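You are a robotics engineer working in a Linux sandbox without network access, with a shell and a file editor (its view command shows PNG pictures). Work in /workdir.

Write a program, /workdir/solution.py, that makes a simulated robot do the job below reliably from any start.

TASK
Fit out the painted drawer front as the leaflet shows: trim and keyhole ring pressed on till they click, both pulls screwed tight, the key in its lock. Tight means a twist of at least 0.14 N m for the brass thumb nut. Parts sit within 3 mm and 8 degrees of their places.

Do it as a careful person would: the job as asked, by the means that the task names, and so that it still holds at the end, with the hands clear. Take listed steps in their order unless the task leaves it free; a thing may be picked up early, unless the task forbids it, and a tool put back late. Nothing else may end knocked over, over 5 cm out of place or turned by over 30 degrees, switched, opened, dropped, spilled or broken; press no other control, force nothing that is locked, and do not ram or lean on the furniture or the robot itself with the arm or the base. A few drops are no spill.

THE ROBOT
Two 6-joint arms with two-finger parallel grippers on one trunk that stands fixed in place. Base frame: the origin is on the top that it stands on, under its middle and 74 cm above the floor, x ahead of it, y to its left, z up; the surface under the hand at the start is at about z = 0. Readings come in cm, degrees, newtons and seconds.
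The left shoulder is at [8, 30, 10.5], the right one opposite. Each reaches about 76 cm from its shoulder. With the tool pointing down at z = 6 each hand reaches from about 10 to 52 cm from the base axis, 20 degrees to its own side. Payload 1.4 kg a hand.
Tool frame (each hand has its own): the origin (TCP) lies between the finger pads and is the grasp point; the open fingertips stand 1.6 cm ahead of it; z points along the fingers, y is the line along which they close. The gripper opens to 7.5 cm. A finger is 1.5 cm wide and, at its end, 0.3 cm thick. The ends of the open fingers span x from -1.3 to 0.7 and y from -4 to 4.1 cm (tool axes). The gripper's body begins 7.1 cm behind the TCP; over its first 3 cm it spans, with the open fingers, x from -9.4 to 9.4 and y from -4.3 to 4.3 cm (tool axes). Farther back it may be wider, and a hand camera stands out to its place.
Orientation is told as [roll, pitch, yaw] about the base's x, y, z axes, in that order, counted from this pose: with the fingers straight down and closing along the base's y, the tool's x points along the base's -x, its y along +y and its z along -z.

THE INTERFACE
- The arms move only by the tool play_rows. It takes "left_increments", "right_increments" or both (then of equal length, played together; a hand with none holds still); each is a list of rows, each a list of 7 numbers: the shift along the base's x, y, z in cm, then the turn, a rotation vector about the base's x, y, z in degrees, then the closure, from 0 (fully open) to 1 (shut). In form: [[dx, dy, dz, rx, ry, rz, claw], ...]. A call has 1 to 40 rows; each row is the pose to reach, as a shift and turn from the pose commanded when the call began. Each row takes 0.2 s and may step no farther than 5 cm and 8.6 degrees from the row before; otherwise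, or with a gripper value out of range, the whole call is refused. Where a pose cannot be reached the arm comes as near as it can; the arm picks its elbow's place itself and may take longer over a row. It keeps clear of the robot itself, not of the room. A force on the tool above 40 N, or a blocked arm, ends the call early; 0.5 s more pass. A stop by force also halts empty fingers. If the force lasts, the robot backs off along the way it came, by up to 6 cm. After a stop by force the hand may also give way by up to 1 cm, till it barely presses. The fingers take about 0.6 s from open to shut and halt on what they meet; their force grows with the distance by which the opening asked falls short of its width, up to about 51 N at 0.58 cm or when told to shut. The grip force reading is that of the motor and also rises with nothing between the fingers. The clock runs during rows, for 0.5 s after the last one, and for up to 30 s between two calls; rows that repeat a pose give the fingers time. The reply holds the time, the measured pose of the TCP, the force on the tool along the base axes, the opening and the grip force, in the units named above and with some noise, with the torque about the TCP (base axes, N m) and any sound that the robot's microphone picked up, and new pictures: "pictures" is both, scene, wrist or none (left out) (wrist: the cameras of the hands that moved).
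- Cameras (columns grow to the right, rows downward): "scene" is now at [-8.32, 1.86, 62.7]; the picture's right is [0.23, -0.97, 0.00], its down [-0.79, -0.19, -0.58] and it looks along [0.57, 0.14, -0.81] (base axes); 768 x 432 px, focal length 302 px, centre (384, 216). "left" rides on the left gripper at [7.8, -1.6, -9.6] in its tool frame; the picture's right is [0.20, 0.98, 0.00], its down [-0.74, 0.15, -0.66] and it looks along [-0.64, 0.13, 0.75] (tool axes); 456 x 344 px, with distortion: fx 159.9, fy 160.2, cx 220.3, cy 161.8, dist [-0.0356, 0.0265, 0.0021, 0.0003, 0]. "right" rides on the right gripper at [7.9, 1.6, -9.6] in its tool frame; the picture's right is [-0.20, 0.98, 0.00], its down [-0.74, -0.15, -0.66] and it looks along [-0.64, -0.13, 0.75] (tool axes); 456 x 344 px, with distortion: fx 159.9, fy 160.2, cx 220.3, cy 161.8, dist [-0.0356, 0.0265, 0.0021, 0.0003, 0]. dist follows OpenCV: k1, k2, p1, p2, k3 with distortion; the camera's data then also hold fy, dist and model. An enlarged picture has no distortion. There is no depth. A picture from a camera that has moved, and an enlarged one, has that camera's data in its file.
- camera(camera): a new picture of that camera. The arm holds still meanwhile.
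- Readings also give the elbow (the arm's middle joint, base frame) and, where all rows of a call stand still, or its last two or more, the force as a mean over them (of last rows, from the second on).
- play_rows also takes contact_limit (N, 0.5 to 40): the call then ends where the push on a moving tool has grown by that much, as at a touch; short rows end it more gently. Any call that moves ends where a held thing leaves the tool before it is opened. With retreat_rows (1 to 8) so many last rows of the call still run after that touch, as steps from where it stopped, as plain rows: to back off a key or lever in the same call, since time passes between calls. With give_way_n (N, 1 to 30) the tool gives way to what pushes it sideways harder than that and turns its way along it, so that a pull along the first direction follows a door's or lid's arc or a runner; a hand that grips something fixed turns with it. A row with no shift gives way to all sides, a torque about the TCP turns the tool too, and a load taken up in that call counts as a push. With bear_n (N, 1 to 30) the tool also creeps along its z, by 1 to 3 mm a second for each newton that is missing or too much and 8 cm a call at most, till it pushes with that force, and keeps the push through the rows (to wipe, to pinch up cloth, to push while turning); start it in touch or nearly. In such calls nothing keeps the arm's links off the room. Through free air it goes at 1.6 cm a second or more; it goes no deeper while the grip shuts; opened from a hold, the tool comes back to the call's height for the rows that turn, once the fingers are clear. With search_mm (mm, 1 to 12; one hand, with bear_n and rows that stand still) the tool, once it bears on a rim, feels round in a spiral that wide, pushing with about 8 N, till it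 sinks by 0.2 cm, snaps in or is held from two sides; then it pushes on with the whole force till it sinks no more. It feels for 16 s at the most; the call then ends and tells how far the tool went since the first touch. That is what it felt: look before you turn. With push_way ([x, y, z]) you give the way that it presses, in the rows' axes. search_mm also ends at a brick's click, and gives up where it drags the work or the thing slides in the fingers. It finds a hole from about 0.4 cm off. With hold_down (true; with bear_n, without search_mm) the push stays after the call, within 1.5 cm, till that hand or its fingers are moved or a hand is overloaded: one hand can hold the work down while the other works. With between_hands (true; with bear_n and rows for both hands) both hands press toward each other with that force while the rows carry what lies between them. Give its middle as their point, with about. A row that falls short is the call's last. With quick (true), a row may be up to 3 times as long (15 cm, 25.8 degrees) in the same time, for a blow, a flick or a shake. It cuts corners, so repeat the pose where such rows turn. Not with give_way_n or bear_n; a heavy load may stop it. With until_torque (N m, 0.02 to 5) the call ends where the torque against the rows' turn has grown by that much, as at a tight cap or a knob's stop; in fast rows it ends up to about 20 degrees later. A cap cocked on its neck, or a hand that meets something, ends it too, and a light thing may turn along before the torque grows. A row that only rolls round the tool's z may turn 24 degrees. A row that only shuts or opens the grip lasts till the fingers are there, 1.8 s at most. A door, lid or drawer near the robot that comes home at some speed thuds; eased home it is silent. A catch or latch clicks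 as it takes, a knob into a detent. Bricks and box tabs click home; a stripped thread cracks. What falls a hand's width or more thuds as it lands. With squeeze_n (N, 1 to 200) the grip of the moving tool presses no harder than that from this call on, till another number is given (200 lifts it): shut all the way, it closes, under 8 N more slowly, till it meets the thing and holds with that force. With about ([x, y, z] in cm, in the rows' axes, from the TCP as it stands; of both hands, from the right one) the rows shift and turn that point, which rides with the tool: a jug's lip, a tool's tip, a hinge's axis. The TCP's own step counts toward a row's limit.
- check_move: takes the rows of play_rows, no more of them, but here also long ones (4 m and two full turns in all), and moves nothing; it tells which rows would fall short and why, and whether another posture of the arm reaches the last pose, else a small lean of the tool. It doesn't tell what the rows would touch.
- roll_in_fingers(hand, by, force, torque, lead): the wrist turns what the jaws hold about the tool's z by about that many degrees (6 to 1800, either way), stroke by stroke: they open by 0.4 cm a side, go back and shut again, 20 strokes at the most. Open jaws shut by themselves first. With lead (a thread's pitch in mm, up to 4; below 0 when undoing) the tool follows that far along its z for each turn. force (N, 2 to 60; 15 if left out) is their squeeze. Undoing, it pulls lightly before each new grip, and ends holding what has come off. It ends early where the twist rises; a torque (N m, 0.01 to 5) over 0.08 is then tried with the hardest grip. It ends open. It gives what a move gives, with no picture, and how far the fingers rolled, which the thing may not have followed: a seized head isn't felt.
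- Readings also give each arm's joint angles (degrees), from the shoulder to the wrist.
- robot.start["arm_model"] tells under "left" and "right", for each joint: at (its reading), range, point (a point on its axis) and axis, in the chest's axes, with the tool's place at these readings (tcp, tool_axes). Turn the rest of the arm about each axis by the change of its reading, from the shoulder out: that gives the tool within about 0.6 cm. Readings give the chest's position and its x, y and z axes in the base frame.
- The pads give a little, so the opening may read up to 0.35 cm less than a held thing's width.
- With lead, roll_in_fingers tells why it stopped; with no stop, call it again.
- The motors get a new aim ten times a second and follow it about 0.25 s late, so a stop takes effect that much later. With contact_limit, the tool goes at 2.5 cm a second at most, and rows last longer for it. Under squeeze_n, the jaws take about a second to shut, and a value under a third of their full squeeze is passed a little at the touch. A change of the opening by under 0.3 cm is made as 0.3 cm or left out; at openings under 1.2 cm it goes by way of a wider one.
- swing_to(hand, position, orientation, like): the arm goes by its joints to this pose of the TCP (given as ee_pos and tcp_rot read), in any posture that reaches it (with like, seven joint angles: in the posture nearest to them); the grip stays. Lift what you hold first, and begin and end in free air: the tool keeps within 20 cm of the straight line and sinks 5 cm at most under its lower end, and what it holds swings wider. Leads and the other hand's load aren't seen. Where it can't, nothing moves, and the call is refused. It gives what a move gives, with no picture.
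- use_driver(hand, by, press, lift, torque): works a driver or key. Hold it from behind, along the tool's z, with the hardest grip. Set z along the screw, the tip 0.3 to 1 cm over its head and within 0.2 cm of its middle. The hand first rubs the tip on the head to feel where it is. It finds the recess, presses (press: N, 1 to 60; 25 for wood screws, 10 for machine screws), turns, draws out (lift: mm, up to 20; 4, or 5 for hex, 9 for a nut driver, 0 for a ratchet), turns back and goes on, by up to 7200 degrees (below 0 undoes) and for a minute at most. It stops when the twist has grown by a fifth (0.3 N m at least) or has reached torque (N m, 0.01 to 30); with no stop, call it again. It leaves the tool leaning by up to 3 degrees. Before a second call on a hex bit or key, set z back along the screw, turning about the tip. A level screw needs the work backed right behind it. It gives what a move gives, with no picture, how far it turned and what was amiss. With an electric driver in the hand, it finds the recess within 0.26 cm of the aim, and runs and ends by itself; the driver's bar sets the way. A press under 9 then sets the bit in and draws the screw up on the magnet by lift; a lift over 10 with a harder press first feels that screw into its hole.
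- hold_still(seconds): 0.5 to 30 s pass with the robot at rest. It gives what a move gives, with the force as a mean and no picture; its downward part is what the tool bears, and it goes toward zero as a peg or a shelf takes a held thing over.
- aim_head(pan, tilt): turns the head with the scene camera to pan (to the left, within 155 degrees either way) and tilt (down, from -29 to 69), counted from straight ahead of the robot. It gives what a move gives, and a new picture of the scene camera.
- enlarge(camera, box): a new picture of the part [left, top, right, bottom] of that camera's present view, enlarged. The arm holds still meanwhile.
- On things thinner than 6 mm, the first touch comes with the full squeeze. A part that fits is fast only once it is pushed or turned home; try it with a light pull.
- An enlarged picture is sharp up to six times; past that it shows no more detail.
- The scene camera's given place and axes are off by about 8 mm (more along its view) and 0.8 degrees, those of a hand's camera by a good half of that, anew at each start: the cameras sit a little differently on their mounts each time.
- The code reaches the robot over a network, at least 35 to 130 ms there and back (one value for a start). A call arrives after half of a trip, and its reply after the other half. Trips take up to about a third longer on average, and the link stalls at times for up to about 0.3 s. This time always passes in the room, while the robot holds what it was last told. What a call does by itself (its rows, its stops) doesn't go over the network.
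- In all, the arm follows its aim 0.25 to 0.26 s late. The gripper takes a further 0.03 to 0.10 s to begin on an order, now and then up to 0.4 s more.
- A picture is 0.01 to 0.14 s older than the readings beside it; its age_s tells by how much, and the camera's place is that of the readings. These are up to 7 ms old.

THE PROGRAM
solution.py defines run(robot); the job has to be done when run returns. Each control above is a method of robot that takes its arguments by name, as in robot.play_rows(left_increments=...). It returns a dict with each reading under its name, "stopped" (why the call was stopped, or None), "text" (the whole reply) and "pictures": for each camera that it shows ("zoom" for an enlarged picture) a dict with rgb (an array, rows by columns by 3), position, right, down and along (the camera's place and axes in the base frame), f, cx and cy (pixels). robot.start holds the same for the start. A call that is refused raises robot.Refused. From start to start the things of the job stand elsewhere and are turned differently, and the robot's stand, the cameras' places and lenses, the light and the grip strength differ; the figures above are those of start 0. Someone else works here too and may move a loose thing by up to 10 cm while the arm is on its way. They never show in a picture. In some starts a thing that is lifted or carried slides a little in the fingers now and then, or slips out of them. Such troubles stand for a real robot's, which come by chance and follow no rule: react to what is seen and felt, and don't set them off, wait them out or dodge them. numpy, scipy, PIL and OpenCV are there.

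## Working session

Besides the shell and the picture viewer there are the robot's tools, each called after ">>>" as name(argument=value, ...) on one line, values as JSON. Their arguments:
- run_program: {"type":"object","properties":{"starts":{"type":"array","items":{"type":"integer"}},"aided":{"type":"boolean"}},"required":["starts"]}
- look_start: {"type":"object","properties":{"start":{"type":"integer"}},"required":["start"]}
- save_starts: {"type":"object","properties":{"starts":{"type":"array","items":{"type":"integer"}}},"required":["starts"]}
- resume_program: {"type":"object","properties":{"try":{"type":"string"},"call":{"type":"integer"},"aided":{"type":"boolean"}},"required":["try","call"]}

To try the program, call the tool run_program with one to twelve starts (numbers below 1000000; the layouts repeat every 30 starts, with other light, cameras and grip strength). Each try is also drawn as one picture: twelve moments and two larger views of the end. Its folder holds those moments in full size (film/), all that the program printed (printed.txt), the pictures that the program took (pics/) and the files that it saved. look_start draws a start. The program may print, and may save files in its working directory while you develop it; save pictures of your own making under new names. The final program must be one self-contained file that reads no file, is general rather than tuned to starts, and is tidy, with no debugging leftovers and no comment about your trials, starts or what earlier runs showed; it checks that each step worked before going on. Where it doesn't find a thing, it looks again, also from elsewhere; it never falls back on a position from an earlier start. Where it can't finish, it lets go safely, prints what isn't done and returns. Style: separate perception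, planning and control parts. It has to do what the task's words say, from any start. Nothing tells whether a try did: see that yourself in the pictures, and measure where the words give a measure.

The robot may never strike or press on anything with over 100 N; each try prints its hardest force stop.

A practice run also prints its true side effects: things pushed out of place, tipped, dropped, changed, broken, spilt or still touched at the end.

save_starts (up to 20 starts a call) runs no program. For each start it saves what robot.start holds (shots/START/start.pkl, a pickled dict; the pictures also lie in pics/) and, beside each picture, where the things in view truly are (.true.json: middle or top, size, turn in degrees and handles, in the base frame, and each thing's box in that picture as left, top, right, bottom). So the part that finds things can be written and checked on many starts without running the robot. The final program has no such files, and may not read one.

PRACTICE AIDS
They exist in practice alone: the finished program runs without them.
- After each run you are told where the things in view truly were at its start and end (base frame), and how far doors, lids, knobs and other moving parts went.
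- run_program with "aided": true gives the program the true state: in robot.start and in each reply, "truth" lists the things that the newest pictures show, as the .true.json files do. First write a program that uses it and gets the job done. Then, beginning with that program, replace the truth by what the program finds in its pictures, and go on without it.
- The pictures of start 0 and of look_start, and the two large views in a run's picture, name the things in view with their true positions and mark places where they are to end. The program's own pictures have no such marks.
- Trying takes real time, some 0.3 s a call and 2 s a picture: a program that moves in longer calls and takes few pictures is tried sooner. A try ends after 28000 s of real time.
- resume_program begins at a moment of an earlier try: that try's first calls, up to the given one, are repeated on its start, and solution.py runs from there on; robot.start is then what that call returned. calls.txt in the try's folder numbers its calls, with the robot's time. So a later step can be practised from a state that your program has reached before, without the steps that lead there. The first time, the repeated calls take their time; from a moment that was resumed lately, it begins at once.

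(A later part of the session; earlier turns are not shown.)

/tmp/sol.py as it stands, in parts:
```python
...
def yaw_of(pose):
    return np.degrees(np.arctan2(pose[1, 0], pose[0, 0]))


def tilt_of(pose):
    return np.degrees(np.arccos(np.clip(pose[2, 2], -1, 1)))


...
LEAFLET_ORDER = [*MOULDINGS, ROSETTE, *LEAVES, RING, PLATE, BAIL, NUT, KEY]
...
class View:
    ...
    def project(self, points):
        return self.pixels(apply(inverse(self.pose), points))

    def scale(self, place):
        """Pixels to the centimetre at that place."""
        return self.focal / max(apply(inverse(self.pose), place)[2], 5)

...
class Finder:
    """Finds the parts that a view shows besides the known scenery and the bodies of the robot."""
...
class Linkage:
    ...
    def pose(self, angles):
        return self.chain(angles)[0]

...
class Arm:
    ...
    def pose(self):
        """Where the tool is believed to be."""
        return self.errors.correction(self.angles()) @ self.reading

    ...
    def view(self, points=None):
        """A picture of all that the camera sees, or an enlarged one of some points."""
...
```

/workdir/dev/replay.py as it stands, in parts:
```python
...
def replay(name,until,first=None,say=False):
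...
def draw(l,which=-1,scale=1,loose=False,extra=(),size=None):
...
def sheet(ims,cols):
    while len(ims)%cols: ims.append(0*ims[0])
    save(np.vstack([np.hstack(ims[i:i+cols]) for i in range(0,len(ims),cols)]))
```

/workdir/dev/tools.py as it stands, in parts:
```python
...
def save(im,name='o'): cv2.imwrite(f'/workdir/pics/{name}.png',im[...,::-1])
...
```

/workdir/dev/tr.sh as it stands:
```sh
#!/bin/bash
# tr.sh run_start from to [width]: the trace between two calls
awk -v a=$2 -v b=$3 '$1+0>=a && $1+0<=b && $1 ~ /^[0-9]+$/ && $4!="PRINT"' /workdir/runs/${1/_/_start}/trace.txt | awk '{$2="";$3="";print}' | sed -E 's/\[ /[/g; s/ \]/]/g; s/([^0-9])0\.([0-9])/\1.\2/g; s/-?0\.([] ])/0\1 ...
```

```bash
cd /workdir && cat src/p30*.py src/p20*.py; cat dev/hd.py dev/sets.py
```

```text
# ======================================================================================
# Perception: fitting the models to pictures
# ======================================================================================

COLOURS = {
    "table": (80, 74, 68), "sheet": (175, 160, 130), "ply_edge": (110, 95, 65), "block": (180, 148, 98),
    "block_side": (135, 105, 65), "paint": (210, 120, 42), "paint_side": (115, 55, 28),
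    "bare": (172, 142, 92), "peg": (125, 95, 58), "peg_top": (190, 152, 102), "steel": (150, 146, 140),
    "barrel": (150, 85, 35), "bright_steel": (185, 185, 185), "hole": (25, 18, 12),
    "walnut": (88, 62, 48), "walnut_side": (55, 36, 28), "gold": (215, 158, 48), "orange": (215, 100, 35),
    "teal": (45, 128, 112), "teal_side": (28, 85, 72), "brass": (140, 100, 32), "brass_face": (150, 110, 36),
    "bore": (85, 60, 22), "key": (125, 118, 105), "key_face": (125, 112, 90), "finger": (45, 44, 42),
    "paper": (190, 180, 165),
}
MATERIALS = list(COLOURS)
MIRRORING = ("key", "key_face")
SHINY = (*MIRRORING, "brass", "brass_face", "bore", "steel", "barrel")
GROUNDS = ("table", "sheet", "block", "paint", "bare")
BRASS_TINT = np.array([0.25, 0.75, -0.2])
NEAR_PLANE, EDGE_SPACING = 0.5, 2.7


def tones(rgb):
    """Two hue measures and a brightness; their differences hardly depend on the light."""
    logs = np.log(np.asarray(rgb, np.float32) + 8)
    red, green, blue = logs[..., 0], logs[..., 1], logs[..., 2]
    return np.stack([red - green, (red + green) / 2 - blue, 0.15 * red + 0.25 * green + 0.1 * blue], axis=-1)


def contrast(inner, outer):
    """The change of tones across an edge; zero where shine makes it unsure. Brass walls mirror the ground."""
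    if inner == "brass" and outer in GROUNDS:
        return -BRASS_TINT
    change = tones(COLOURS[outer]) - tones(COLOURS[inner])
    unsure = inner in MIRRORING or np.linalg.norm(change) < 0.45 and (inner in SHINY or outer in SHINY)
    return 0 * change if unsure else change


CONTRASTS = np.array([[contrast(inner, outer) for outer in MATERIALS] for inner in MATERIALS])


class View:
    """A picture without distortion, and the pose of its camera."""

    def __init__(self, rgb, focal, centre, pose):
        self.rgb, self.focal, self.centre, self.pose = rgb, focal, np.asarray(centre, float), pose
        self.size = np.array(rgb.shape[1::-1])

    def smooth(self):
        return cv2.GaussianBlur(self.rgb.astype(np.float32), (0, 0), 0.7)

    def halved(self):
        width, height = self.size // 2
        rgb = cv2.resize(self.rgb[:2 * height, :2 * width], (width, height), interpolation=cv2.INTER_AREA)
        return View(rgb, self.focal / 2, self.centre / 2, self.pose)

    def cropped(self, low, high):
        return View(self.rgb[low[1]:high[1], low[0]:high[0]], self.focal, self.centre - low, self.pose)

    def window(self, points, margin):
        """The corners of the part of the picture that shows the points."""
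        pixels = self.project(points)
        low = np.clip(pixels.min(axis=0) - margin, 0, self.size - 8).astype(int)
        return low, np.clip(pixels.max(axis=0) + margin, low + 8, self.size).astype(int)

    def pixels(self, in_camera):
        return self.centre + self.focal * in_camera[..., :2] / np.maximum(in_camera[..., 2:], 1e-3)

    def project(self, points):
        return self.pixels(apply(inverse(self.pose), points))

    def scale(self, place):
        """Pixels to the centimetre at that place."""
        return self.focal / max(apply(inverse(self.pose), place)[2], 5)

    def rays(self, pixels):
        slopes = (np.asarray(pixels, float) - self.centre) / self.focal
        return np.concatenate([slopes, np.ones_like(slopes[..., :1])], axis=-1) @ self.pose[:3, :3].T

    def on_level(self, pixels, z):
        """Where the rays through the pixels meet the level z."""
        rays = self.rays(pixels)
        return self.pose[:3, 3] + rays * (z - self.pose[2, 3]) / np.minimum(rays[..., 2:], -1e-3)

    def inside(self, pixels, margin=0):
        return np.all((pixels >= margin) & (pixels < self.size - margin), axis=-1)

    def shows(self, points):
        return self.inside(self.project(points)).all()

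    def sample(self, pixels, image=None):
        grid = (pixels - 0.5).astype(np.float32)
        return cv2.remap(self.smooth if image is None else image, grid[..., 0], grid[..., 1], cv2.INTER_LINEAR,
                         borderMode=cv2.BORDER_REPLICATE)

    def limits(self):
        """Planes (normal, offset) in the camera's frame that bound what it shows, with a small margin."""
        low, high = (-20 - self.centre) / self.focal, (self.size + 20 - self.centre) / self.focal
        return np.array([[0, 0, 1, -NEAR_PLANE], [1, 0, -low[0], 0], [0, 1, -low[1], 0],
                         [-1, 0, high[0], 0], [0, -1, high[1], 0]])


def clip_polygon(points, planes):
    for plane in planes:
        side = points @ plane[:3] + plane[3]
        if len(points) == 0 or side.min() >= 0:
            continue
        after, side_after = np.roll(points, -1, axis=0), np.roll(side, -1)
        crosses = (side >= 0) != (side_after >= 0)
        share = side / np.where(crosses, side - side_after, 1)
        both = np.stack([points, points + share[:, None] * (after - points)], axis=1)
        points = both[np.c_[side >= 0, crosses]]
    return points


class Drawing:
    """What a view would show of some bodies, which are (shape, pose) pairs, the hindmost first."""

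    def __init__(self, view, bodies, under=None):
        self.view, self.under = view, under
        self.ids = np.zeros(view.rgb.shape[:2], np.int32) if under is None else under.ids.copy()
        self.materials = [MATERIALS.index("table")] if under is None else list(under.materials)
        self.levels = [TABLE_LEVEL] if under is None else list(under.levels)
        self.planes = [np.r_[Z_AXIS, -np.inf]] if under is None else list(under.planes)
        self.outlines = [self.draw(shape, pose) for shape, pose in bodies]

    def draw(self, shape, pose):
        view, planes, outlines = self.view, self.view.limits(), []
        to_camera = inverse(view.pose) @ pose
        if np.any((apply(to_camera, shape.corners) @ planes[:, :3].T + planes[:, 3]).max(axis=0) < 0):
            return outlines
        points = apply(to_camera, shape.points)
        sides = points @ planes[:, :3].T + planes[:, 3]
        hidden = (np.maximum.reduceat(sides, shape.ends[:-1]) < 0).any(axis=1)
        cut = (np.minimum.reduceat(sides, shape.ends[:-1]) < 0).any(axis=1)
        levels = np.minimum.reduceat(apply(pose, shape.points)[:, 2], shape.ends[:-1])
        normals = shape.normals @ pose[:3, :3].T
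        fronts = np.where(normals.any(axis=1, keepdims=True), np.c_[normals, (normals * apply(pose, shape.middles)).sum(axis=1)],
                          np.c_[np.tile(Z_AXIS, (len(levels), 1)), levels])
        for index in shape.painting_order(inverse(to_camera)[:3, 3]):
            if hidden[index]:
                continue
            piece, outline = shape.pieces[index], points[shape.ends[index]:shape.ends[index + 1]]
            if piece.normal is None:
                outline = outline[outline[:, 2] > NEAR_PLANE]
                outline = outline[cv2.convexHull(view.pixels(outline).astype(np.float32), returnPoints=False)[:, 0]]
            if cut[index]:
                outline = clip_polygon(outline, planes)
            if len(outline) < 3:
                continue
            pixels = view.pixels(outline)
            if cv2.contourArea(pixels.astype(np.float32), True) < 0:
                outline, pixels = outline[::-1], pixels[::-1]
            cv2.fillPoly(self.ids, [np.round((pixels - 0.5) * 16).astype(np.int32)], len(self.materials), shift=4)
            outlines.append((len(self.materials), piece.weight, outline))
            self.materials.append(MATERIALS.index(piece.material))
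            self.levels.append(levels[index])
            self.planes.append(fronts[index])
        return outlines

    def material_map(self):
        return np.array(self.materials, np.uint8)[self.ids]

    def level_map(self):
        """The least height that what each pixel shows may have."""
        return np.array(self.levels, np.float32)[self.ids]

    def edges(self, body, spacing):
        """Evenly spaced samples of a body's visible edges between different materials."""
        view, outlines = self.view, [o for o in self.outlines[body] if o[1] > 0]
        if not outlines:
            return None
        starts = np.vstack([o[2] for o in outlines])
        ends = np.vstack([np.roll(o[2], -1, axis=0) for o in outlines])
        owner = np.repeat(np.arange(len(outlines)), [len(o[2]) for o in outlines])
        run = view.pixels(ends) - view.pixels(starts)
        length = np.linalg.norm(run, axis=1) + 1e-9
        total = np.cumsum(length)
        marks = np.arange(spacing / 2, total[-1], spacing)
        index = np.searchsorted(total, marks)
        share = (1 - (total[index] - marks) / length[index])[:, None]
        near, far = (1 - share) / starts[index, 2:], share / ends[index, 2:]
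        points = (near * starts[index] + far * ends[index]) / (near + far)
        normals = run[index, ::-1] * [1, -1] / length[index, None]
        pixels = view.pixels(points)
        keep = view.inside(pixels, 4)
        points, normals, pixels, owner = points[keep], normals[keep], pixels[keep], owner[index][keep]
        inner, outer = (self.ids[tuple((pixels + side * normals).astype(int).T[::-1])] for side in (-1.5, 1.8))
        ids, materials = np.array([o[0] for o in outlines])[owner], np.array(self.materials)
        points = apply(view.pose, points)
        keep = (inner == ids) & (outer < ids) & (materials[inner] != materials[outer])
        if self.under is not None:
            planes = np.array(self.planes)[self.under.ids[tuple(pixels.astype(int).T[::-1])]]
            keep &= (points * planes[:, :3]).sum(axis=1) > planes[:, 3] - 0.4
        if not keep.any():
            return None
        return Edges(view, points[keep], pixels[keep], normals[keep], materials[inner[keep]],
                     materials[outer[keep]], np.array([o[1] for o in outlines])[owner[keep]])


@dataclass
class Edges:
    """Edge samples of a model in one view, and how far from them the picture shows its edges."""
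    view: View
    points: np.ndarray
    pixels: np.ndarray
    normals: np.ndarray
    inner: np.ndarray
    outer: np.ndarray
    weights: np.ndarray
    offsets: np.ndarray = None
    strengths: np.ndarray = None

    def search(self, reach):
        """Finds, along each normal, the nearby change of colour that suits the two materials best."""
        stride = max(0.5, reach / 14)
        steps = np.arange(-np.ceil(reach / stride) - 3, np.ceil(reach / stride) + 4) * stride
        lines = self.pixels[:, None] + steps[None, :, None] * self.normals[:, None]
        along = self.normals[:, None, ::-1] * [1, -1] * max(1.0, stride)
        colour = sum(self.view.sample(lines + side * along) for side in (-1, 0, 1)) / 3
        tone = tones(colour)
        change = tone[:, 4:] - tone[:, :-4]
        expected = CONTRASTS[self.inner, self.outer]
        size = np.linalg.norm(expected, axis=1, keepdims=True)
        unsure = size == 0
        magnitude = np.linalg.norm(change, axis=2)
        matching = np.einsum("nsk,nk->ns", change, expected / np.maximum(size, 1e-6))
        response = np.where(unsure, magnitude, np.maximum(matching, 0) ** 2 / (magnitude + 1e-6))
        middle, rows = steps[2:-2], np.arange(len(lines))
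        peaks = (response[:, 1:-1] >= response[:, :-2]) & (response[:, 1:-1] > response[:, 2:])
        best = 1 + np.argmax(peaks * response[:, 1:-1] * np.exp(-0.5 * (middle[1:-1] / (0.7 * reach)) ** 2), axis=1)
        self.strengths = peaks[rows, best - 1] * response[rows, best] / np.where(unsure, 0.3, 0.6 * size)[:, 0]
        self.offsets = middle[best] + stride * self.centre_of_change(colour, best + 2)
        self.strengths *= self.view.inside(self.pixels + self.offsets[:, None] * self.normals, 2)
        return self

    @staticmethod
    def centre_of_change(colour, index):
        """Where, counted from the index, each line of colours is half way through its change."""
        window = np.clip(index[:, None] + np.arange(-3, 4), 0, colour.shape[1] - 1)
        local = colour[np.arange(len(colour))[:, None], window]
        slope = np.maximum(np.einsum("nsk,nk->ns", np.diff(local, axis=1), local[:, -1] - local[:, 0]), 0) ** 2
        return slope @ (np.arange(6) - 2.5) / (slope.sum(axis=1) + 1e-9)

    def trust(self):
        return self.weights * np.clip((self.strengths - 0.12) / 0.4, 0, 1)

    def linearised(self, change, origin):
        """Residuals in pixels once the body has undergone a change, and their slopes for a further step."""
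        view, points = self.view, apply(change, self.points)
        in_camera = apply(inverse(view.pose), points)
        residuals = ((view.pixels(in_camera) - self.pixels) * self.normals).sum(axis=1) - self.offsets
        slope = np.c_[self.normals, -(self.normals * in_camera[:, :2]).sum(axis=1) / in_camera[:, 2]]
        slope = slope * (view.focal / in_camera[:, 2:]) @ view.pose[:3, :3].T
        return residuals, np.c_[slope, np.radians(np.cross(points - origin, slope))]


@dataclass
class Fit:
    pose: np.ndarray
    covariance: np.ndarray
    match: float = 0.0      # the share of the model's edge samples that the pictures bear out
    samples: float = 0.0

    def outdoes(self, other):
        """Whether clearly more edges speak for this fit; one that hides the shape matches well with few."""
        gain = (self.match - 0.25) * self.samples - (other.match - 0.25) * other.samples
        return self.match > 0.5 and gain > max(0.12 * other.samples, 6)


def spread(shift, turn, axes=np.eye(3), lever=np.zeros(3)):
    """The covariance of a pose that may shift along and turn about the axes, about a point a lever away."""
    mixing = np.zeros((6, 6))
    mixing[:3, :3] = axes * shift
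    mixing[3:, 3:] = axes * turn
    mixing[:3, 3:] = np.radians(np.cross(lever, mixing[3:, 3:].T)).T
    return mixing @ mixing.T


def fit_shape(views, shape, prior, covariance, width, behind=(), in_front=(), enough=0.0, tries=8):
    """Moves a shape until its edges lie on those of the views, which at first may be `width` pixels off.

    It is drawn toward the prior pose as firmly as the covariance says. Until the match is good enough,
    it is tried again from other poses round about.
    """
    grounds = [Drawing(view, behind) for view in views]
    steps = np.random.default_rng(0).multivariate_normal(np.zeros(6), covariance, tries - 1)
    fits = []
    for step in (np.zeros(6), *steps):
        fits.append(settle(grounds, shape, nudged(prior, step), prior, covariance, width / (1.5 if fits else 1), in_front))
        if fits[-1].match >= enough:
            break
    return max(fits, key=lambda fit: fit.match)


def settle(grounds, shape, pose, prior, covariance, width, in_front):
    """One fit from a first pose, with edge searches that narrow step by step."""
    firmness = np.linalg.inv(covariance)
    finest = max(ground.view.focal for ground in grounds)
    for reach in [reach for reach in (40, 28, 20, 14, 9, 6) if reach <= width] + [4, 3, 2]:
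        found = [Drawing(ground.view, [(shape, pose), *in_front], ground).edges(0, EDGE_SPACING) for ground in grounds]
        found = [edges.search(max(2.0, reach * edges.view.focal / finest)) for edges in found if edges is not None]
        if not found:
            return Fit(prior, covariance)
        drawn = inverse(pose)
        widths = np.concatenate([np.full(len(e.points), max(2.0, reach * e.view.focal / finest)) for e in found])
        trust = np.concatenate([e.trust() for e in found])
        for narrowing in (0.8, 0.6, 0.45, 0.3, 0.3):
            residuals, slopes = map(np.concatenate, zip(*(e.linearised(pose @ drawn, pose[:3, 3]) for e in found)))
            weights = trust / (1 + (residuals / (narrowing * widths)) ** 2) ** 2 / (0.45 * widths) ** 2
            normal = slopes.T @ (slopes * weights[:, None]) + firmness
            step = np.linalg.solve(normal, firmness @ step_between(pose, prior) - slopes.T @ (weights * residuals))
            pose = nudged(pose, step)
    counted = np.concatenate([e.weights for e in found])
    match = (np.minimum(2 * trust, counted) / (1 + (residuals / 1.2) ** 4)).sum() / (counted.sum() + 1)
    return Fit(pose, np.linalg.inv(normal), match, counted.sum())

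# ======================================================================================
# Models: shapes made of flat faces and convex solids
# ======================================================================================

@dataclass
class Piece:
    """A flat polygon (with a normal) or a convex solid (without one) of a single material."""
    points: np.ndarray
    material: str
    normal: np.ndarray = None
    level: float = 0.0
    weight: float = 1.0


def circle(radius, centre=(0, 0), count=40):
    angle = np.linspace(0, 2 * np.pi, count, endpoint=False)
    return np.c_[np.cos(angle), np.sin(angle)] * radius + centre


def rectangle(half_x, half_y, centre=(0, 0)):
    return np.array([[1, 1], [-1, 1], [-1, -1], [1, -1]]) * [half_x, half_y] + centre


def at_height(outline, z):
    return np.c_[outline, np.full(len(outline), z)]


def face(outline, z, material, up=1, weight=1.0):
    return [Piece(at_height(outline, z), material, up * Z_AXIS, z, weight)]


def lathe(profile, material, centre=(0, 0), count=40, weight=1.0):
    """The convex solid of revolution through the (radius, z) pairs of the profile."""
    points = np.vstack([at_height(circle(r, centre, count), z) for r, z in profile])
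    return [Piece(points, material, None, points[:, 2].mean(), weight)]


def bead(radius, z, half_height, material, centre=(0, 0)):
    angles = np.radians([-50, -25, 0, 25, 50, 75])
    return lathe(zip(radius * np.cos(angles), z + half_height * np.sin(angles)), material, centre, 16)


def prism(outline, low, high, top, side, bottom=None, weight=1.0):
    outline = np.asarray(outline, float)
    if cv2.contourArea(outline.astype(np.float32), True) < 0:
        outline = outline[::-1]
    pieces = face(outline, low, bottom or top, -1, weight)
    for a, b in zip(outline, np.roll(outline, -1, axis=0)):
        corners = np.array([[*a, low], [*b, low], [*b, high], [*a, high]])
        pieces.append(Piece(corners, side, unit([b[1] - a[1], a[0] - b[0], 0]), (low + high) / 2, weight))
    return pieces + face(outline, high, top, 1, weight)


def tube(path, material, count=16):
    """Cones along a path of (x, y, z, radius) nodes."""
    pieces = []
    for a, b in zip(np.array(path[:-1]), np.array(path[1:])):
        axes = turn_onto(Z_AXIS, unit(b[:3] - a[:3]))
        points = np.vstack([at_height(circle(node[3], count=count), 0) @ axes.T + node[:3] for node in (a, b)])
        pieces.append(Piece(points, material, None, points[:, 2].mean()))
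    return pieces


def moved(pieces, pose, weight=1.0):
    return [Piece(apply(pose, p.points), p.material, None if p.normal is None else pose[:3, :3] @ p.normal,
                  p.level + pose[2, 3], p.weight * weight) for p in pieces]


class Shape:
    """A list of pieces, stacked along the shape's z axis."""

    def __init__(self, pieces):
        self.pieces = pieces
        self.points = np.vstack([p.points for p in pieces])
        self.ends = np.cumsum([0] + [len(p.points) for p in pieces])
        self.middles = np.array([p.points.mean(axis=0) for p in pieces])
        self.normals = np.array([np.zeros(3) if p.normal is None else p.normal for p in pieces])
        self.levels = np.array([p.level for p in pieces])
        self.radius = np.linalg.norm(self.points[:, :2], axis=1).max()
        self.low, self.high = self.points.min(axis=0), self.points.max(axis=0)
        self.corners = np.array(list(itertools.product(*zip(self.low, self.high))))

    def skin(self):
        """Points all over the shape, at most one to a cell of a fine grid."""
        sides = [np.linspace(a, b, int(np.linalg.norm(b - a) / 0.3) + 2) for piece in self.pieces if piece.normal is not None
                 for a, b in zip(piece.points, np.roll(piece.points, -1, axis=0))]
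        points = np.vstack([self.points, *sides])
        points = points[np.argsort(-np.linalg.norm(points - (self.low + self.high) / 2, axis=1))]
        return points[np.unique(np.floor(points / 0.45), axis=0, return_index=True)[1]]

    def painting_order(self, eye):
        """The pieces that face the eye, the hindmost first."""
        offset = eye - self.middles
        facing = (offset * self.normals).sum(axis=1) >= 0
        depth = np.abs(eye[2] - self.levels) + 1e-6 * np.linalg.norm(offset, axis=1) * ~self.normals[:, 2].astype(bool)
        return [i for i in np.argsort(-np.round(depth, 7), kind="stable") if facing[i]]
"""offline head data of run 16"""
from tools import *
import json

def truth_of(s):
    th={}
    for f in glob.glob(f'/workdir/shots/{s}/pics/*.true.json'):
        j=json.load(open(f)); j=j['things'] if isinstance(j,dict) else j
        for t in j: th[(t['name'],tuple(t['centre']))]=t
    th=list(th.values()); k=np.mean([t['centre'] for t in th if 'plate' in t['name']],0)+[7.2,0,0]; k[2]=3.4
    return k,th
def mosaic16(s):
    L=load(16,s); p=[o for n,k,o in L if n=='aim_head'][1]['pictures']['scene']
    Z=[o['pictures']['zoom'] for n,k,o in L if k.get('camera')=='scene']
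    f=3*p['f']; c=3*np.array([p['cx'],p['cy']]); im=cv2.resize(p['rgb'],None,fx=3,fy=3,interpolation=cv2.INTER_CUBIC); lo=[];hi=[]
    for z in sorted(Z,key=lambda z:z['f']):
        k=f/z['f']; o=c-k*np.array([z['cx'],z['cy']]); M=np.array([[k,0,o[0]+.5*k-.5],[0,k,o[1]+.5*k-.5]])
        w=cv2.warpAffine(z['rgb'],M,im.shape[1::-1],flags=cv2.INTER_CUBIC,borderMode=cv2.BORDER_REPLICATE); m=cv2.warpAffine(np.ones(z['rgb'].shape[:2],'u1'),M,im.shape[1::-1],flags=cv2.INTER_NEAREST)>0
        im[m]=w[m]; lo.append(o); hi.append(o+k*np.array([768,432]))
    lo=np.maximum(np.min(lo,0),0).astype(int); hi=np.max(hi,0).astype(int)
    o=[o for n,k,o in L if n=='aim_head'][1]
    return View(im[lo[1]:hi[1],lo[0]:hi[0]].copy(),f,c-lo,cam_pose(p)),L,o
from hd import *
import pickle, sol
def bench_of(d):
    b=Bench(); b.parts=[Part(LEAFLET_ORDER[k],p,q,e,None if s is None else LEAFLET_ORDER[k].seats[s]) for k,p,q,e,s in d['parts']]; b.leaflet=d.get('leaflet',[]); return b
def show(v,bodies,k=1,hide=()):
    im=cv2.resize(v.rgb,None,fx=k,fy=k,interpolation=cv2.INTER_CUBIC); d=Drawing(v,list(bodies)+list(hide))
    for i in range(len(bodies)):
        e=d.edges(i,5/k)
        if e is not None:
            for p in e.pixels*k: im[int(p[1]),int(p[0])]=(0,255,0)
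    return im
def sheet(ims,cols):
    while len(ims)%cols: ims.append(0*ims[0])
    save(np.vstack([np.hstack(ims[i:i+cols]) for i in range(0,len(ims),cols)]))
```

```bash
cd /workdir/dev && cat > t.py <<'EOF'
from replay import *
import pickle
S=[]
_s=sol.survey
def survey(bench,view,robot,doubted=()):
    S.append((CUR['r'].n,view,robot,[(LEAFLET_ORDER.index(p.kind),p.pose.copy(),p.quality,p.evidence,None if p.seat is None else [i for i,s in enumerate(p.kind.seats) if s is p.seat][0]) for p in bench.parts]))
    f=_s(bench,view,robot,doubted); S[-1]+=(f,); return f
sol.survey=survey
j,L=replay('026_9',1290,1215)
print([s[0] for s in S])
ims=[]
for n,v,robot,parts,f in S:
    c=v.project(np.array([[-2.,-1,0.5]]))[0]; r=6*v.scale(np.array([-2.,-1,0.5]))
    M=np.array([[150/r,0,150-c[0]*150/r],[0,150/r,150-c[1]*150/r]])
    a=cv2.warpAffine(v.rgb,M,(300,300),flags=cv2.INTER_CUBIC)
    k=v.focal/f.coarse.focal; M2=M.copy(); M2[:,:2]*=k
    o=cv2.warpAffine(f.odds[3],M2,(300,300)); o=np.dstack([(o*127+128).astype('u1')]*3)
    st=cv2.warpAffine(np.nan_to_num(f.strangeness),M2,(300,300)); st=np.dstack([np.clip(st*40,0,255).astype('u1')]*3)
    cv2.putText(a,str(n),(4,16),0,.55,(255,255,255),2)
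    ims.append(np.vstack([a,o,st]))
save(np.hstack(ims[:5]))
EOF
grep -n "=====" ../runs/026_start9/trace.txt | tail -2; python3 t.py
```

```text
762:1090   1127  2319 ===== thumb nut cpu 114 rss 218
835:1186   1256  2601 ===== key cpu 126 rss 228
[1258, 1262, 1270, 1278, 1284, 1290]
```

View /workdir/pics/o.png

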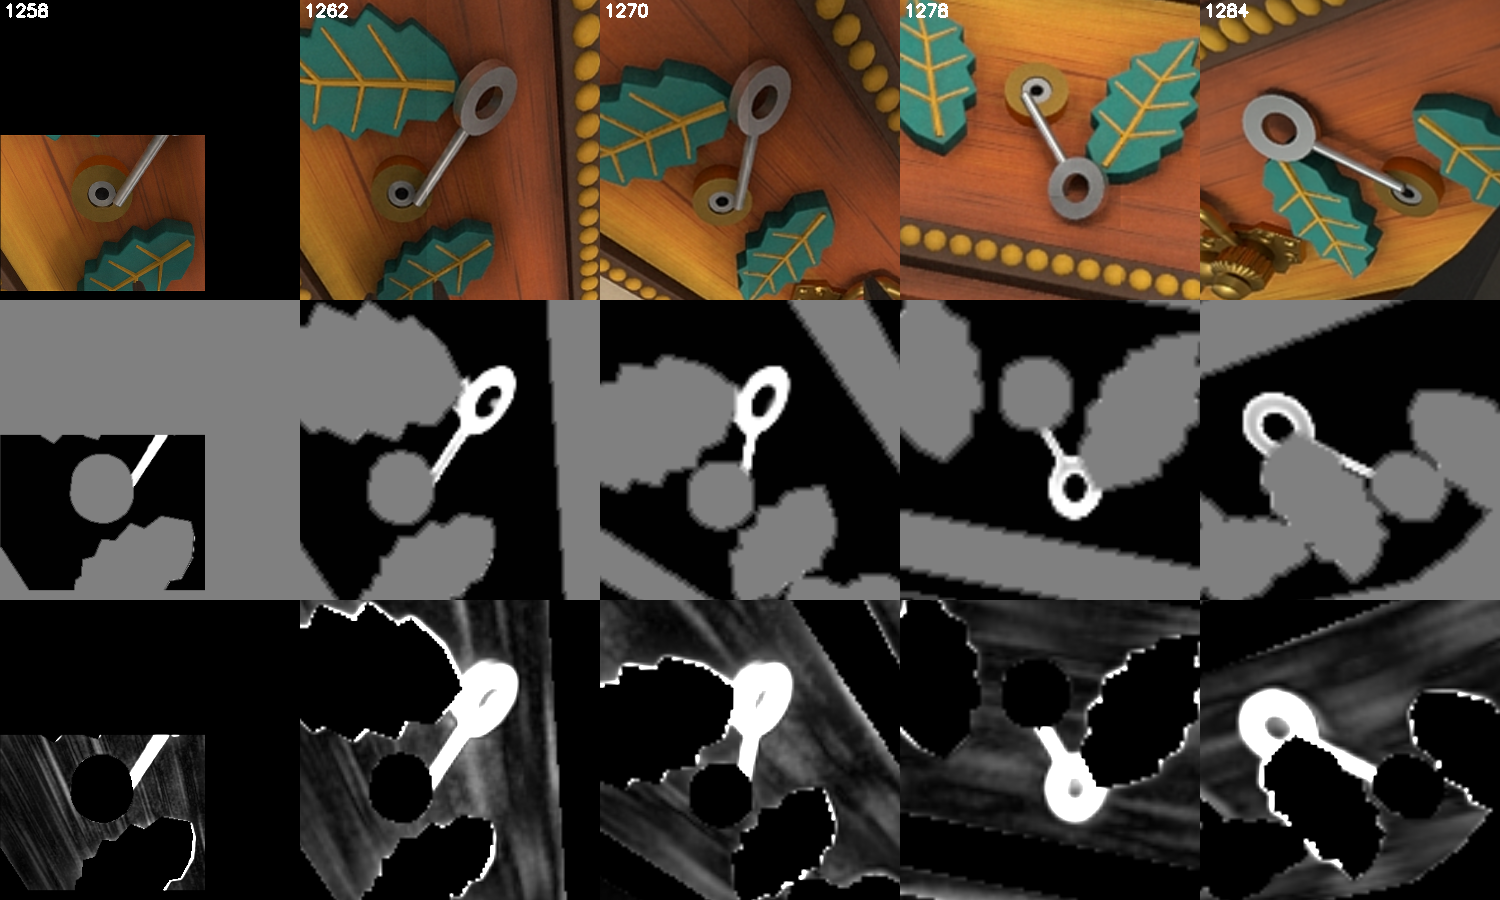

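```bash
cd /workdir/dev && cat > t.py <<'EOF'
from replay import *
import pickle
S=[]
_s=sol.survey
def survey(bench,view,robot,doubted=()):
    S.append(dict(name='026_9 %d'%CUR['r'].n,view=(view.rgb,view.focal,view.centre,view.pose),robot=[(r[0].pieces,r[1]) for r in robot],leaflet=bench.leaflet,parts=[(LEAFLET_ORDER.index(p.kind),p.pose.copy(),p.quality,p.evidence,None if p.seat is None else [i for i,s in enumerate(p.kind.seats) if s is p.seat][0]) for p in bench.parts]))
    print('survey',CUR['r'].n)
    return _s(bench,view,robot,doubted)
sol.survey=survey
_f=sol.Finder.fitted
def fitted(s,kind,pose,expected=False):
    p=_f(s,kind,pose,expected)
    print('   fit',pose[:3,3],'%.0f %.0f'%(yaw_of(pose),tilt_of(pose)),'->',p.pose[:3,3],p.pose[:3,2],'q%.2f'%p.quality)
    return p
sol.Finder.fitted=fitted
_g=sol.Finder.guesses
def guesses(s,kind,r,c):
    g=_g(s,kind,r,c)
    print('  guesses',len(r),[('%.1f %.2f'%(a,b),p[:3,3],p[:3,2]) for a,b,p in g]); return g
sol.Finder.guesses=guesses
j,L=replay('026_9',1284,1215)
pickle.dump(S,open('../pics/lyingkey.pkl','wb'))
EOF
python3 t.py 2>&1 | sed -n '/survey 1262/,$p' | cut -c1-420 | sed 's/array//g' | head -50
```

```text
survey 1262
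  guesses 530 [('1.2 0.20', ([-3.26, -3.62,  0.  ]), ([0., 0., 1.])), ('1.0 0.15', ([-3.07, -3.83, -0.  ]), ([0., 0., 1.])), ('0.8 0.17', ([-2.73, -4.08, -0.  ]), ([0., 0., 1.])), ('0.8 0.25', ([-2.77, -4.21,  0.  ]), ([0., 0., 1.])), ('2.1 0.31', ([-0.8 , -5.62,  0.25]), ([-0.65,  0.76,  0.  ])), ('1.9 0.26', ([ 0.59, -3.79,  0.25]), ([-0.94,  0.33,  0.  ])
   fit [-3.26 -3.62  0.  ] -50 0 -> [-3.26 -3.62  0.  ] [0. 0. 1.] q0.00
   fit [-0.9  -5.76  1.16] 130 90 -> [-0.74 -6.    1.18] [-0.63  0.77 -0.08] q0.10
   fit [ 0.4  -4.04  1.23] 160 90 -> [ 0.32 -4.06  1.21] [-0.88  0.4  -0.24] q0.20
  guesses 607 [('-0.3 -0.03', ([ 1.15, -6.39,  0.  ]), ([0., 0., 1.])), ('-0.3 -0.06', ([ 1.24, -6.23,  0.  ]), ([0., 0., 1.])), ('-0.4 -0.06', ([ 0.97, -6.69, -0.  ]), ([0., 0., 1.])), ('-0.5 -0.12', ([ 1.21, -6.28,  0.  ]), ([0., 0., 1.])), ('0.0 0.00', ([ 0.99, -3.73,  0.25]), ([ 0.31, -0.95,  0.  ])), ('-0.0 -0.00', ([ 2.97, -8.94,  0.25]), ([-0.31,  0.9
  guesses 137 [('-0.3 -0.04', ([ 4.85,  2.44, -0.  ]), ([0., 0., 1.])), ('-0.3 -0.07', ([ 4.81,  2.62, -0.  ]), ([0., 0., 1.])), ('-0.3 -0.04', ([4.78, 1.83, 0.  ]), ([0., 0., 1.])), ('-0.5 -0.06', ([ 3.7 ,  3.85, -0.  ]), ([0., 0., 1.])), ('-0.0 -0.00', ([6.73, 2.57, 0.25]), ([0.02, 1.  , 0.  ])), ('-0.0 -0.01', ([7.71, 1.7 , 0.25]), ([-0.48,  0.87,  0.  ])
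survey 1270
  guesses 170 [('-0.1 -0.01', ([ 2.29,  3.24, -0.  ]), ([0., 0., 1.])), ('-0.1 -0.02', ([2.43, 3.41, 0.  ]), ([0., 0., 1.])), ('-0.2 -0.02', ([2. , 2.9, 0. ]), ([0., 0., 1.])), ('-0.3 -0.04', ([2. , 2.9, 0. ]), ([0., 0., 1.])), ('0.3 0.05', ([1.04, 3.75, 0.25]), ([0.89, 0.46, 0.  ])), ('0.3 0.04', ([7.3 , 1.63, 0.25]), ([-0.46,  0.89,  0.  ]))]
  guesses 303 [('0.2 0.03', ([-4.57, -4.38,  0.  ]), ([0., 0., 1.])), ('0.2 0.03', ([-4.64, -4.19,  0.  ]), ([0., 0., 1.])), ('0.0 0.00', ([-4.48, -4.69, -0.  ]), ([0., 0., 1.])), ('-0.2 -0.05', ([-2.96, -2.4 ,  0.  ]), ([0., 0., 1.])), ('0.9 0.13', ([-7.83, -2.7 ,  0.25]), ([0.99, 0.11, 0.  ])), ('0.8 0.11', ([-1.01, -5.49,  0.25]), ([-0.59,  0.81,  0.  ]))
  guesses 119 [('-0.0 -0.00', ([ 2.06, -9.81,  0.25]), ([0.11, 0.99, 0.  ])), ('-0.2 -0.02', ([ 2.98, -9.21,  0.25]), ([-0.4 ,  0.92,  0.  ]))]
  guesses 27 [('-2.4 -0.47', ([ 9.97,  7.19, -1.75]), ([ 1.  , -0.01,  0.  ])), ('-2.5 -0.52', ([10.65,  4.91, -1.75]), ([0.87, 0.49, 0.  ]))]
  guesses 59 []
survey 1278
  guesses 2236 [('1.4 0.19', ([  7.35, -50.28,  -3.4 ]), ([0., 0., 1.])), ('0.7 0.13', ([  7.18, -50.24,  -3.4 ]), ([0., 0., 1.])), ('-2.3 -0.49', ([  9.74, -48.99,  -3.4 ]), ([0., 0., 1.])), ('-3.4 -0.49', ([  9.8 , -49.27,  -3.4 ]), ([0., 0., 1.])), ('1.5 0.20', ([  6.5 , -51.05,  -3.15]), ([ 0.78, -0.62,  0.  ])), ('1.5 0.19', ([  8.43, -49.6 ,  -3.15]), 
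   fit [  7.35 -50.28  -3.4 ] 172 0 -> [  7.35 -50.28  -3.4 ] [0. 0. 1.] q0.00
   fit [  6.5  -51.05  -3.15] -38 90 -> [  6.32 -51.11  -3.16] [ 0.8  -0.6  -0.03] q0.07
   fit [  8.43 -49.6   -3.15] -68 90 -> [  8.42 -49.39  -3.16] [ 0.34 -0.94 -0.  ] q0.09
  guesses 186 [('1.1 0.23', ([-5.4 , -2.72, -0.  ]), ([0., 0., 1.])), ('0.9 0.21', ([-5.16, -2.41, -0.  ]), ([0., 0., 1.])), ('0.7 0.23', ([-5.54, -2.07,  0.  ]), ([0., 0., 1.])), ('0.6 0.13', ([-5.45, -2.46, -0.  ]), ([0., 0., 1.])), ('1.4 0.20', ([-7.83, -2.21,  0.25]), ([ 1.  , -0.03,  0.  ])), ('1.2 0.18', ([-7.46, -4.52,  0.25]), ([0.88, 0.47, 0.  ]))]
   fit [-5.4  -2.72  0.  ] -152 0 -> [-5.4  -2.72  0.  ] [0. 0. 1.] q0.00
   fit [-5.16 -2.41  0.  ] -122 0 -> [-5.16 -2.41  0.  ] [0. 0. 1.] q0.00
   fit [-8.17 -2.27  1.05] -2 90 -> [-8.71 -2.32  1.03] [ 0.99 -0.04  0.14] q0.12
   fit [-7.82 -4.54  1.05] 28 90 -> [-7.88 -4.6   1.04] [0.89 0.46 0.  ] q0.13
  guesses 95 [('-0.2 -0.05', ([  2.25, -20.69,  -0.  ]), ([0., 0., 1.])), ('-0.2 -0.04', ([  2.25, -20.69,  -0.  ]), ([0., 0., 1.])), ('-0.2 -0.05', ([  0.13, -18.2 ,   0.  ]), ([0., 0., 1.])), ('-0.3 -0.04', ([  0.13, -18.2 ,  -0.  ]), ([0., 0., 1.])), ('-0.1 -0.02', ([  1.46, -17.83,   0.25]), ([ 0.33, -0.94,  0.  ])), ('-0.1 -0.02', ([  3.12, -17.72,   0.25]),
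  guesses 54 [('-0.4 -0.07', ([-0.15, -6.39, -0.  ]), ([0., 0., 1.])), ('-0.4 -0.13', ([ 1.79, -6.11, -0.  ]), ([0., 0., 1.])), ('-0.4 -0.08', ([ 0.01, -6.37, -0.  ]), ([0., 0., 1.])), ('-0.5 -0.10', ([-0.15, -6.39, -0.  ]), ([0., 0., 1.])), ('-1.3 -0.20', ([ 6.2 , -7.  ,  0.25]), ([-0.95,  0.3 ,  0.  ])), ('-1.5 -0.23', ([ 4.81, -6.34,  0.25]), ([-0.74, -0.
  guesses 65 []
  guesses 37 [('-2.6 -0.60', ([ 15.37, -11.9 ,  -2.  ]), ([0., 0., 1.])), ('-3.1 -0.80', ([ 17.69, -12.97,  -2.  ]), ([0., 0., 1.])), ('-3.4 -0.60', ([ 15.37, -11.9 ,  -2.  ]), ([0., 0., 1.]))]
survey 1284
  guesses 199 [('3.2 0.23', ([  6.39, -41.54,  -3.4 ]), ([0., 0., 1.])), ('1.7 0.17', ([  6.59, -40.72,  -3.4 ]), ([0., 0., 1.])), ('-1.6 -0.17', ([  2.11, -32.03,  -3.4 ]), ([0., 0., 1.])), ('-2.2 -0.16', ([  2.17, -31.8 ,  -3.4 ]), ([0., 0., 1.])), ('1.8 0.29', ([ 11.58, -55.76,  -3.15]), ([-0.05, -1.  ,  0.  ])), ('1.7 0.28', ([  8.85, -56.01,  -3.15]), (
   fit [  5.3  -37.77  -2.  ] 147 0 -> [  5.3  -37.77  -2.  ] [0. 0. 1.] q0.00
   fit [ 11.58 -55.76  -3.15] -93 90 -> [ 11.5  -55.83  -3.14] [-0.08 -1.    0.  ] q0.15
  guesses 224 [('-1.3 -0.13', ([-4.84,  1.51,  0.  ]), ([0., 0., 1.])), ('-1.3 -0.12', ([-4.87,  1.4 , -0.  ]), ([0., 0., 1.])), ('-1.7 -0.16', ([-4.94,  1.61,  0.  ]), ([0., 0., 1.])), ('-1.8 -0.25', ([-5.  ,  1.39, -0.  ]), ([0., 0., 1.])), ('0.8 0.11', ([-8.09, -3.61,  0.25]), ([0.99, 0.16, 0.  ])), ('0.7 0.11', ([-7.86, -1.36,  0.25]), ([ 0.94, -0.35,  0
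  guesses 25 [('-4.2 -0.70', ([11.68,  4.87, -1.75]), ([0.66, 0.75, 0.  ]))]
```

```bash
cd /workdir && grep -h "SETBACK" runs/02[56]_start*/trace.txt | awk '{$1="";$2="";$3="";$4="";print}' | sed -E 's/(long moulding|short moulding|rosette|left leaf|right leaf|keyhole ring|back plate|bail|thumb nut|key)/X/' | cut -c1-90 | sort | uniq -c | sort -rn | head -20; grep -B2 "SETBACK.*\(left the\|leaves\|no longer\|left\)" runs/02[56]_start*/trace.txt | grep -v "^--" | sed 's/runs\/0//; s/\/trace.txt//' | awk '{$2="";$3="";print}' | cut -c1-130 | head -90
```

```text
     21     the X doesn't go on
     17     the X isn't where it was seen
      6     the X can't be taken where it lies
      5     stopped in row 3 (left hand): the held thing left the tool; the commanded pose is now 
      4     the fingers have missed the X
      3     stopped in row 5 (left hand): the held thing left the tool; the commanded pose is now 
      2     stopped in row 6 (left hand): the held thing left the tool; the commanded pose is now 
      2     stopped in row 3 (right hand): the held thing left the tool; the commanded pose is now
      1     the X has left the fingers
      1     the X doesn't sit in its place
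      1     the X can't be lined up with its place
      1     stopped in row 7 (left hand): the held thing left the tool; the commanded pose is now 
      1     stopped in row 6 (right hand): the held thing left the tool; the commanded pose is now
      1     stopped in row 4 (left hand): the held thing left the tool; the commanded pose is now 
      1     stopped in row 31 (left hand): the held thing left the tool; the commanded pose is now
      1     stopped in row 1 (right hand): the held thing left the tool; the commanded pose is now
25_start11-   156 watch loc[-0.08 -0.13 -0.08 0.35 0.1 -0.17] m0.84 dH [-0.01 0.23 0.01 0.16 -0.42 0.27] m0.90/0.00/0.00
25_start11-   159 HEARD None stopped in row 6 (left hand): the held thing left the tool; the commanded pose is now the measured on
25_start11:   159 SETBACK stopped in row 6 (left hand): the held thing left the tool; the commanded pose is now the measured one
25_start11-1547   watch loc[-0. 0.01 -0.02 0. 0.02 0.02] m0.89 dH [-0. -0.01 -0.01 -0.11 0.06 -0.02] m0.76/0.77/0.00 err [-0.02 -0
25_start11-1548   HEARD None stopped in row 5 (left hand): the held thing left the tool; the commanded pose is now the measured on
25_start11:1548   SETBACK stopped in row 5 (left hand): the held thing left the tool; the commanded pose is now the measured one
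25_start12-   193 watch loc[ 0.02 0.03 0.01 -0.11 -0.04 0.06] m0.88 dH [-0. 0. 0.01 0.13 0.04 -0.09] m0.94/0.00/0.00 err [ 0.07 0.
25_start12-   198 HEARD None stopped in row 5 (left hand): the held thing left the tool; the commanded pose is now the measured on
25_start12:   198 SETBACK stopped in row 5 (left hand): the held thing left the tool; the commanded pose is now the measured one
25_start17-   1377 set_gap 0.00 [ 6.54 -36.97 0.06] y-58 l28 F[ 1. -0.2 0.4] M[0. 0. 0.01] gap2.07 g58.5 s[-0.09 -0.02 -0.01]
25_start17-   1380 HEARD None stopped in row 3 (right hand): the held thing left the tool; the commanded pose is now the measured 
25_start17:   1380 SETBACK stopped in row 3 (right hand): the held thing left the tool; the commanded pose is now the measured one
25_start17-1029   watch loc[ 0.08 -0. -0.06 0.04 -0.03 0.14] m0.92 dH [-0.04 -0.02 -0. -0.11 0.29 0.01] m0.75/0.75/0.00
25_start17-1030   HEARD None stopped in row 6 (left hand): the held thing left the tool; the commanded pose is now the measured on
25_start17:1030   SETBACK stopped in row 6 (left hand): the held thing left the tool; the commanded pose is now the measured one
25_start2-2856   watch loc[ 0.03 0.03 -0.07 0.07 -0. 0.08] m0.90 dH [ 0. -0. -0.01 -0.06 0.01 -0.01] m0.73/0.74/0.00 err [-0.1 0.1
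25_start2-2857   HEARD None stopped in row 5 (left hand): the held thing left the tool; the commanded pose is now the measured one
25_start2:2857   SETBACK stopped in row 5 (left hand): the held thing left the tool; the commanded pose is now the measured one
26_start1-   965 watch loc[ 0.07 -0.01 0.01 -0.5 -0.22 -0.07] m0.77 dH [ 0. 0.06 0. 0.15 -0.21 0.12] m0.92/0.00/0.00
26_start1-   968 HEARD None stopped in row 6 (right hand): the held thing left the tool; the commanded pose is now the measured on
26_start1:   968 SETBACK stopped in row 6 (right hand): the held thing left the tool; the commanded pose is now the measured one
26_start1-   1709 watch loc[-0.01 -0.06 -0.03 -0.05 0.08 -0.13] m0.98 dH [ 0.09 0.01 -0.09 0.15 0.19 0.01] m0.82/0.00/0.00
26_start1-   1718 HEARD None stopped in row 31 (left hand): the held thing left the tool; the commanded pose is now the measured o
26_start1:   1718 SETBACK stopped in row 31 (left hand): the held thing left the tool; the commanded pose is now the measured one
26_start1-1021   watch loc[-0. -0.04 -0.1 0.17 0.01 -0.05] m0.79 dH [-0. -0. 0.01 0.08 0.09 0.02] m0.75/0.75/0.00 err [ 0.04 -0.42
26_start1-1022   HEARD None stopped in row 4 (left hand): the held thing left the tool; the commanded pose is now the measured one
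26_start1:1022   SETBACK stopped in row 4 (left hand): the held thing left the tool; the commanded pose is now the measured one
26_start13-   76 set_gap 0.00 [19.36 0.07 -0.16] y-90 l8 F[-1.2 0.8 -0.4] M[ 0.04 -0.02 0. ] gap1.51 g49.5 s[0.02 0.02 0.02]
26_start13-   80 HEARD None stopped in row 3 (left hand): the held thing left the tool; the commanded pose is now the measured one
26_start13:   80 SETBACK stopped in row 3 (left hand): the held thing left the tool; the commanded pose is now the measured one
26_start13-   999 set_gap 0.00 [-3.45 33.45 -0.27] y90 l1 F[-0.6 -1.7 0.1] M[ 0. -0.01 0. ] gap1.48 g49.9 s[-0.02 0.07 0.02]
26_start13-   1001 HEARD None stopped in row 3 (left hand): the held thing left the tool; the commanded pose is now the measured o
26_start13:   1001 SETBACK stopped in row 3 (left hand): the held thing left the tool; the commanded pose is now the measured one
26_start13-   1387 descend True miss [ 0. -0.08 0.13] F[-0.4 -0.4 0.1] M[ 0.06 0.01 -0.04] gap3.64 g0.1 s[0. 0. 0.]
26_start13-   1388 set_gap 0.00 [ 14.41 -38.1 -0.18] y-2 l1 F[-0.1 -0.1 -0.4] M[ 0. 0.01 -0.02] gap2.02 g49.7 s[-0.07 0.02 -0.02]
26_start13:   1389 SETBACK the thumb nut has left the fingers
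26_start13-   1389 BACK OFF right F[-0.9 -0.8 -0.8] M[ 0.01 -0.02 0.02] gap1.15 g0.0 s[0. 0. 0.]
26_start13-   1390 HEARD None stopped in row 1 (right hand): the held thing left the tool; the commanded pose is now the measured 
26_start13:   1390 SETBACK stopped in row 1 (right hand): the held thing left the tool; the commanded pose is now the measured one
26_start14-   161 set_gap 0.00 [19.27 2.29 -0.37] y-91 l15 F[ 0.3 0.7 -0.8] M[-0.01 0. -0.06] gap1.52 g54.9 s[-0.01 0.04 0.07]
26_start14-   164 HEARD None stopped in row 3 (left hand): the held thing left the tool; the commanded pose is now the measured on
26_start14:   164 SETBACK stopped in row 3 (left hand): the held thing left the tool; the commanded pose is now the measured one
26_start19-   783 set_gap 0.00 [20.99 39.42 -0.63] y-85 l16 F[-2.9 -1.2 0.2] M[ 0.02 -0.03 0. ] gap2.45 g59.0 s[ 0.15 -0.06 0.07]
26_start19-   786 HEARD None stopped in row 3 (left hand): the held thing left the tool; the commanded pose is now the measured on
26_start19:   786 SETBACK stopped in row 3 (left hand): the held thing left the tool; the commanded pose is now the measured one
26_start3-   156 watch loc[-0.03 -0. -0.01 0.05 0. -0.11] m0.83 dH [-0.02 -0.07 -0.04 -0.81 -0.28 -0.12] m0.82/0.00/0.00
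26_start3-   159 HEARD None stopped in row 7 (left hand): the held thing left the tool; the commanded pose is now the measured one
26_start3:   159 SETBACK stopped in row 7 (left hand): the held thing left the tool; the commanded pose is now the measured one
26_start3-   1068 set_gap 0.00 [-3.23 33.53 -0.14] y90 l0 F[0.9 0.4 1.7] M[-0.01 0.04 -0.05] gap1.47 g54.9 s[ 0.05 -0.07 0.02]
26_start3-   1070 HEARD None stopped in row 3 (left hand): the held thing left the tool; the commanded pose is now the measured on
26_start3:   1070 SETBACK stopped in row 3 (left hand): the held thing left the tool; the commanded pose is now the measured one
26_start3-   1125 set_gap 0.00 [ -3.24 -33.62 0. ] y90 l15 F[0.1 0.7 1. ] M[-0.05 -0.01 -0.01] gap1.47 g55.4 s[-0. -0.06 0.04]
26_start3-   1127 HEARD None stopped in row 3 (right hand): the held thing left the tool; the commanded pose is now the measured o
26_start3:   1127 SETBACK stopped in row 3 (right hand): the held thing left the tool; the commanded pose is now the measured one
```

```bash
cd /workdir && dev/tr.sh 026_14 383 430 210 | head -50; cd dev; cat > t.py <<'EOF'
from replay import *
j,L=replay('026_14',425,383)
ks=sorted(L); print(ks)
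ims=[]
for n in [k for k in ks if k>=397][:3]:
    ims+= [draw(L[n],0,1.0),draw(L[n],-1,1.0)]
sheet([ims[i] for i in (0,2,4,1,3,5)],3)
EOF
python3 t.py
```

```text
383 measure loc[.06 -.02 -.07 0 -.04 -.05] m.83 -> rosette [7.13 -22.13 -.04] y-45 t0 q.94 d [.03 -.03 -.04 -.31 -.24 -.37]
383 ===== rosette cpu 43 rss 212
384 kept_from False right [-7.65 -21.55 1.71] y-45 l45
384 plan rosette [22.71 -31.85 -2.17] y-15 t35 q.70 right cost 7.9 take [23.06 -31.71 -.33] y-10 l13 -> seat [-7.1 -22.1 0] y-45 t0 [-7.65 -21.55 1.71] y-45 l45 .1s
385 travel right [23.02 -31.57 5.13] y-10 l13 miss [.04 .15 .43] 4s
387 measure loc[-.05 .15 -.09 .23 .27 .1] m.98 -> rosette [22.94 -31.96 -2.39] y-16 t35 q.58 d [.22 -.11 -.22 -.83 .55 -.06]
387 survey:
388 kept_from False right [-7.65 -21.55 1.71] y-45 l45
388 plan rosette [22.94 -31.96 -2.39] y-16 t35 q.58 right cost 6.9 take [23.31 -31.8 -.55] y-10 l13 -> seat [-7.1 -22.1 0] y-45 t0 [-7.65 -21.55 1.71] y-45 l45 .1s
391 measure loc[.01 -.07 .13 .07 -.11 -.19] m.97 -> rosette [22.93 -31.93 -2.35] y-16 t35 q.46 d [-.01 .03 .04 .56 .27 -.04]
392 descend True miss [-.02 -.02 -.13] F[-4.7 -.5 -.5] M[0 -.03 -.01] gap4.8 g.1 s[0 0 0]
393 set_gap .00 [23.34 -31.92 -.79] y-10 l12 F[-1. .7 0] M[0 -.02 .03] gap3.28 g54.9 s[-.05 .11 .1]
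396 watch loc[-.05 .14 -.05 .13 .15 .2] m.98 dH [.04 -.02 .03 -.36 -.44 .32] m.48/.48/.00
397 travel right [-7.49 -21.56 4.01] y-46 l43 miss [-.09 0 -.19] 6s
399 watch loc[.05 .03 0 .03 -.34 -.08] m.57/.58 dH [-.02 .03 .03 -.27 -.3 -.11] m.55/.56/.00 err [.04 .12 2.53 .4 -.46 -.22]
402 watch loc[0 0 0 0 0 0] m.40/.36 LOST dH [.04 -.06 -.01 -.09 -.19 0] m.48/.49/.00 err [.09 .01 1.14 -.22 -.27 -.26]
405 watch loc[0 0 0 0 0 0] m.38/.35 LOST dH [0 0 0 0 0 0] m.44/.44/.39 err [.03 .04 1.09 -.06 -.27 .29]
408 watch loc[0 0 0 0 0 0] m.38/.38 LOST dH [0 0 0 0 0 0] m.42/.44/.37 err [-.05 -.07 1. -.17 .13 -.07]
411 watch loc[0 0 0 0 0 0] m.38/.38 LOST dH [0 0 0 0 0 0] m.43/.43/.37 err [.08 .02 1. .31 -.1 -.06]
414 watch loc[0 0 0 0 0 0] m.39/.38 LOST dH [0 0 0 0 0 0] m.45/.46/.42 err [.02 -.06 1.05 .05 .08 .03]
417 watch loc[0 0 0 0 0 0] m.39/.39 LOST dH [0 0 0 0 0 0] m.45/.42/.41 err [-.04 .03 1.06 .02 .05 .17]
420 watch loc[0 0 0 0 0 0] m.37/.37 LOST dH [0 0 0 0 0 0] m.44/.46/.39 err [-.01 .07 .99 -.17 -.09 -.06]
423 watch loc[0 0 0 0 0 0] m.38/.39 LOST dH [0 0 0 0 0 0] m.45/.44/.41 err [-.05 -.05 1.06 -.19 -.07 -.01]
423 SETBACK the rosette can't be lined up with its place
423 BACK OFF right F[.6 .4 .9] M[0 .04 .02] gap3.28 g55.2 s[-.04 .05 -.04]
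425 travel right [23.17 -31.91 2.46] y-11 l11 miss [.02 -.05 .28] 5s
427 watch loc[-.08 .16 -.07 .17 .26 .15] m.99 dH [-.03 .01 0 .11 .7 -.01] m.48/.48/.00 err [-.26 .12 3.18 .24 1.41 -.4]
[387, 391, 396, 399, 402, 405, 408, 411, 414, 417, 420, 423]
```

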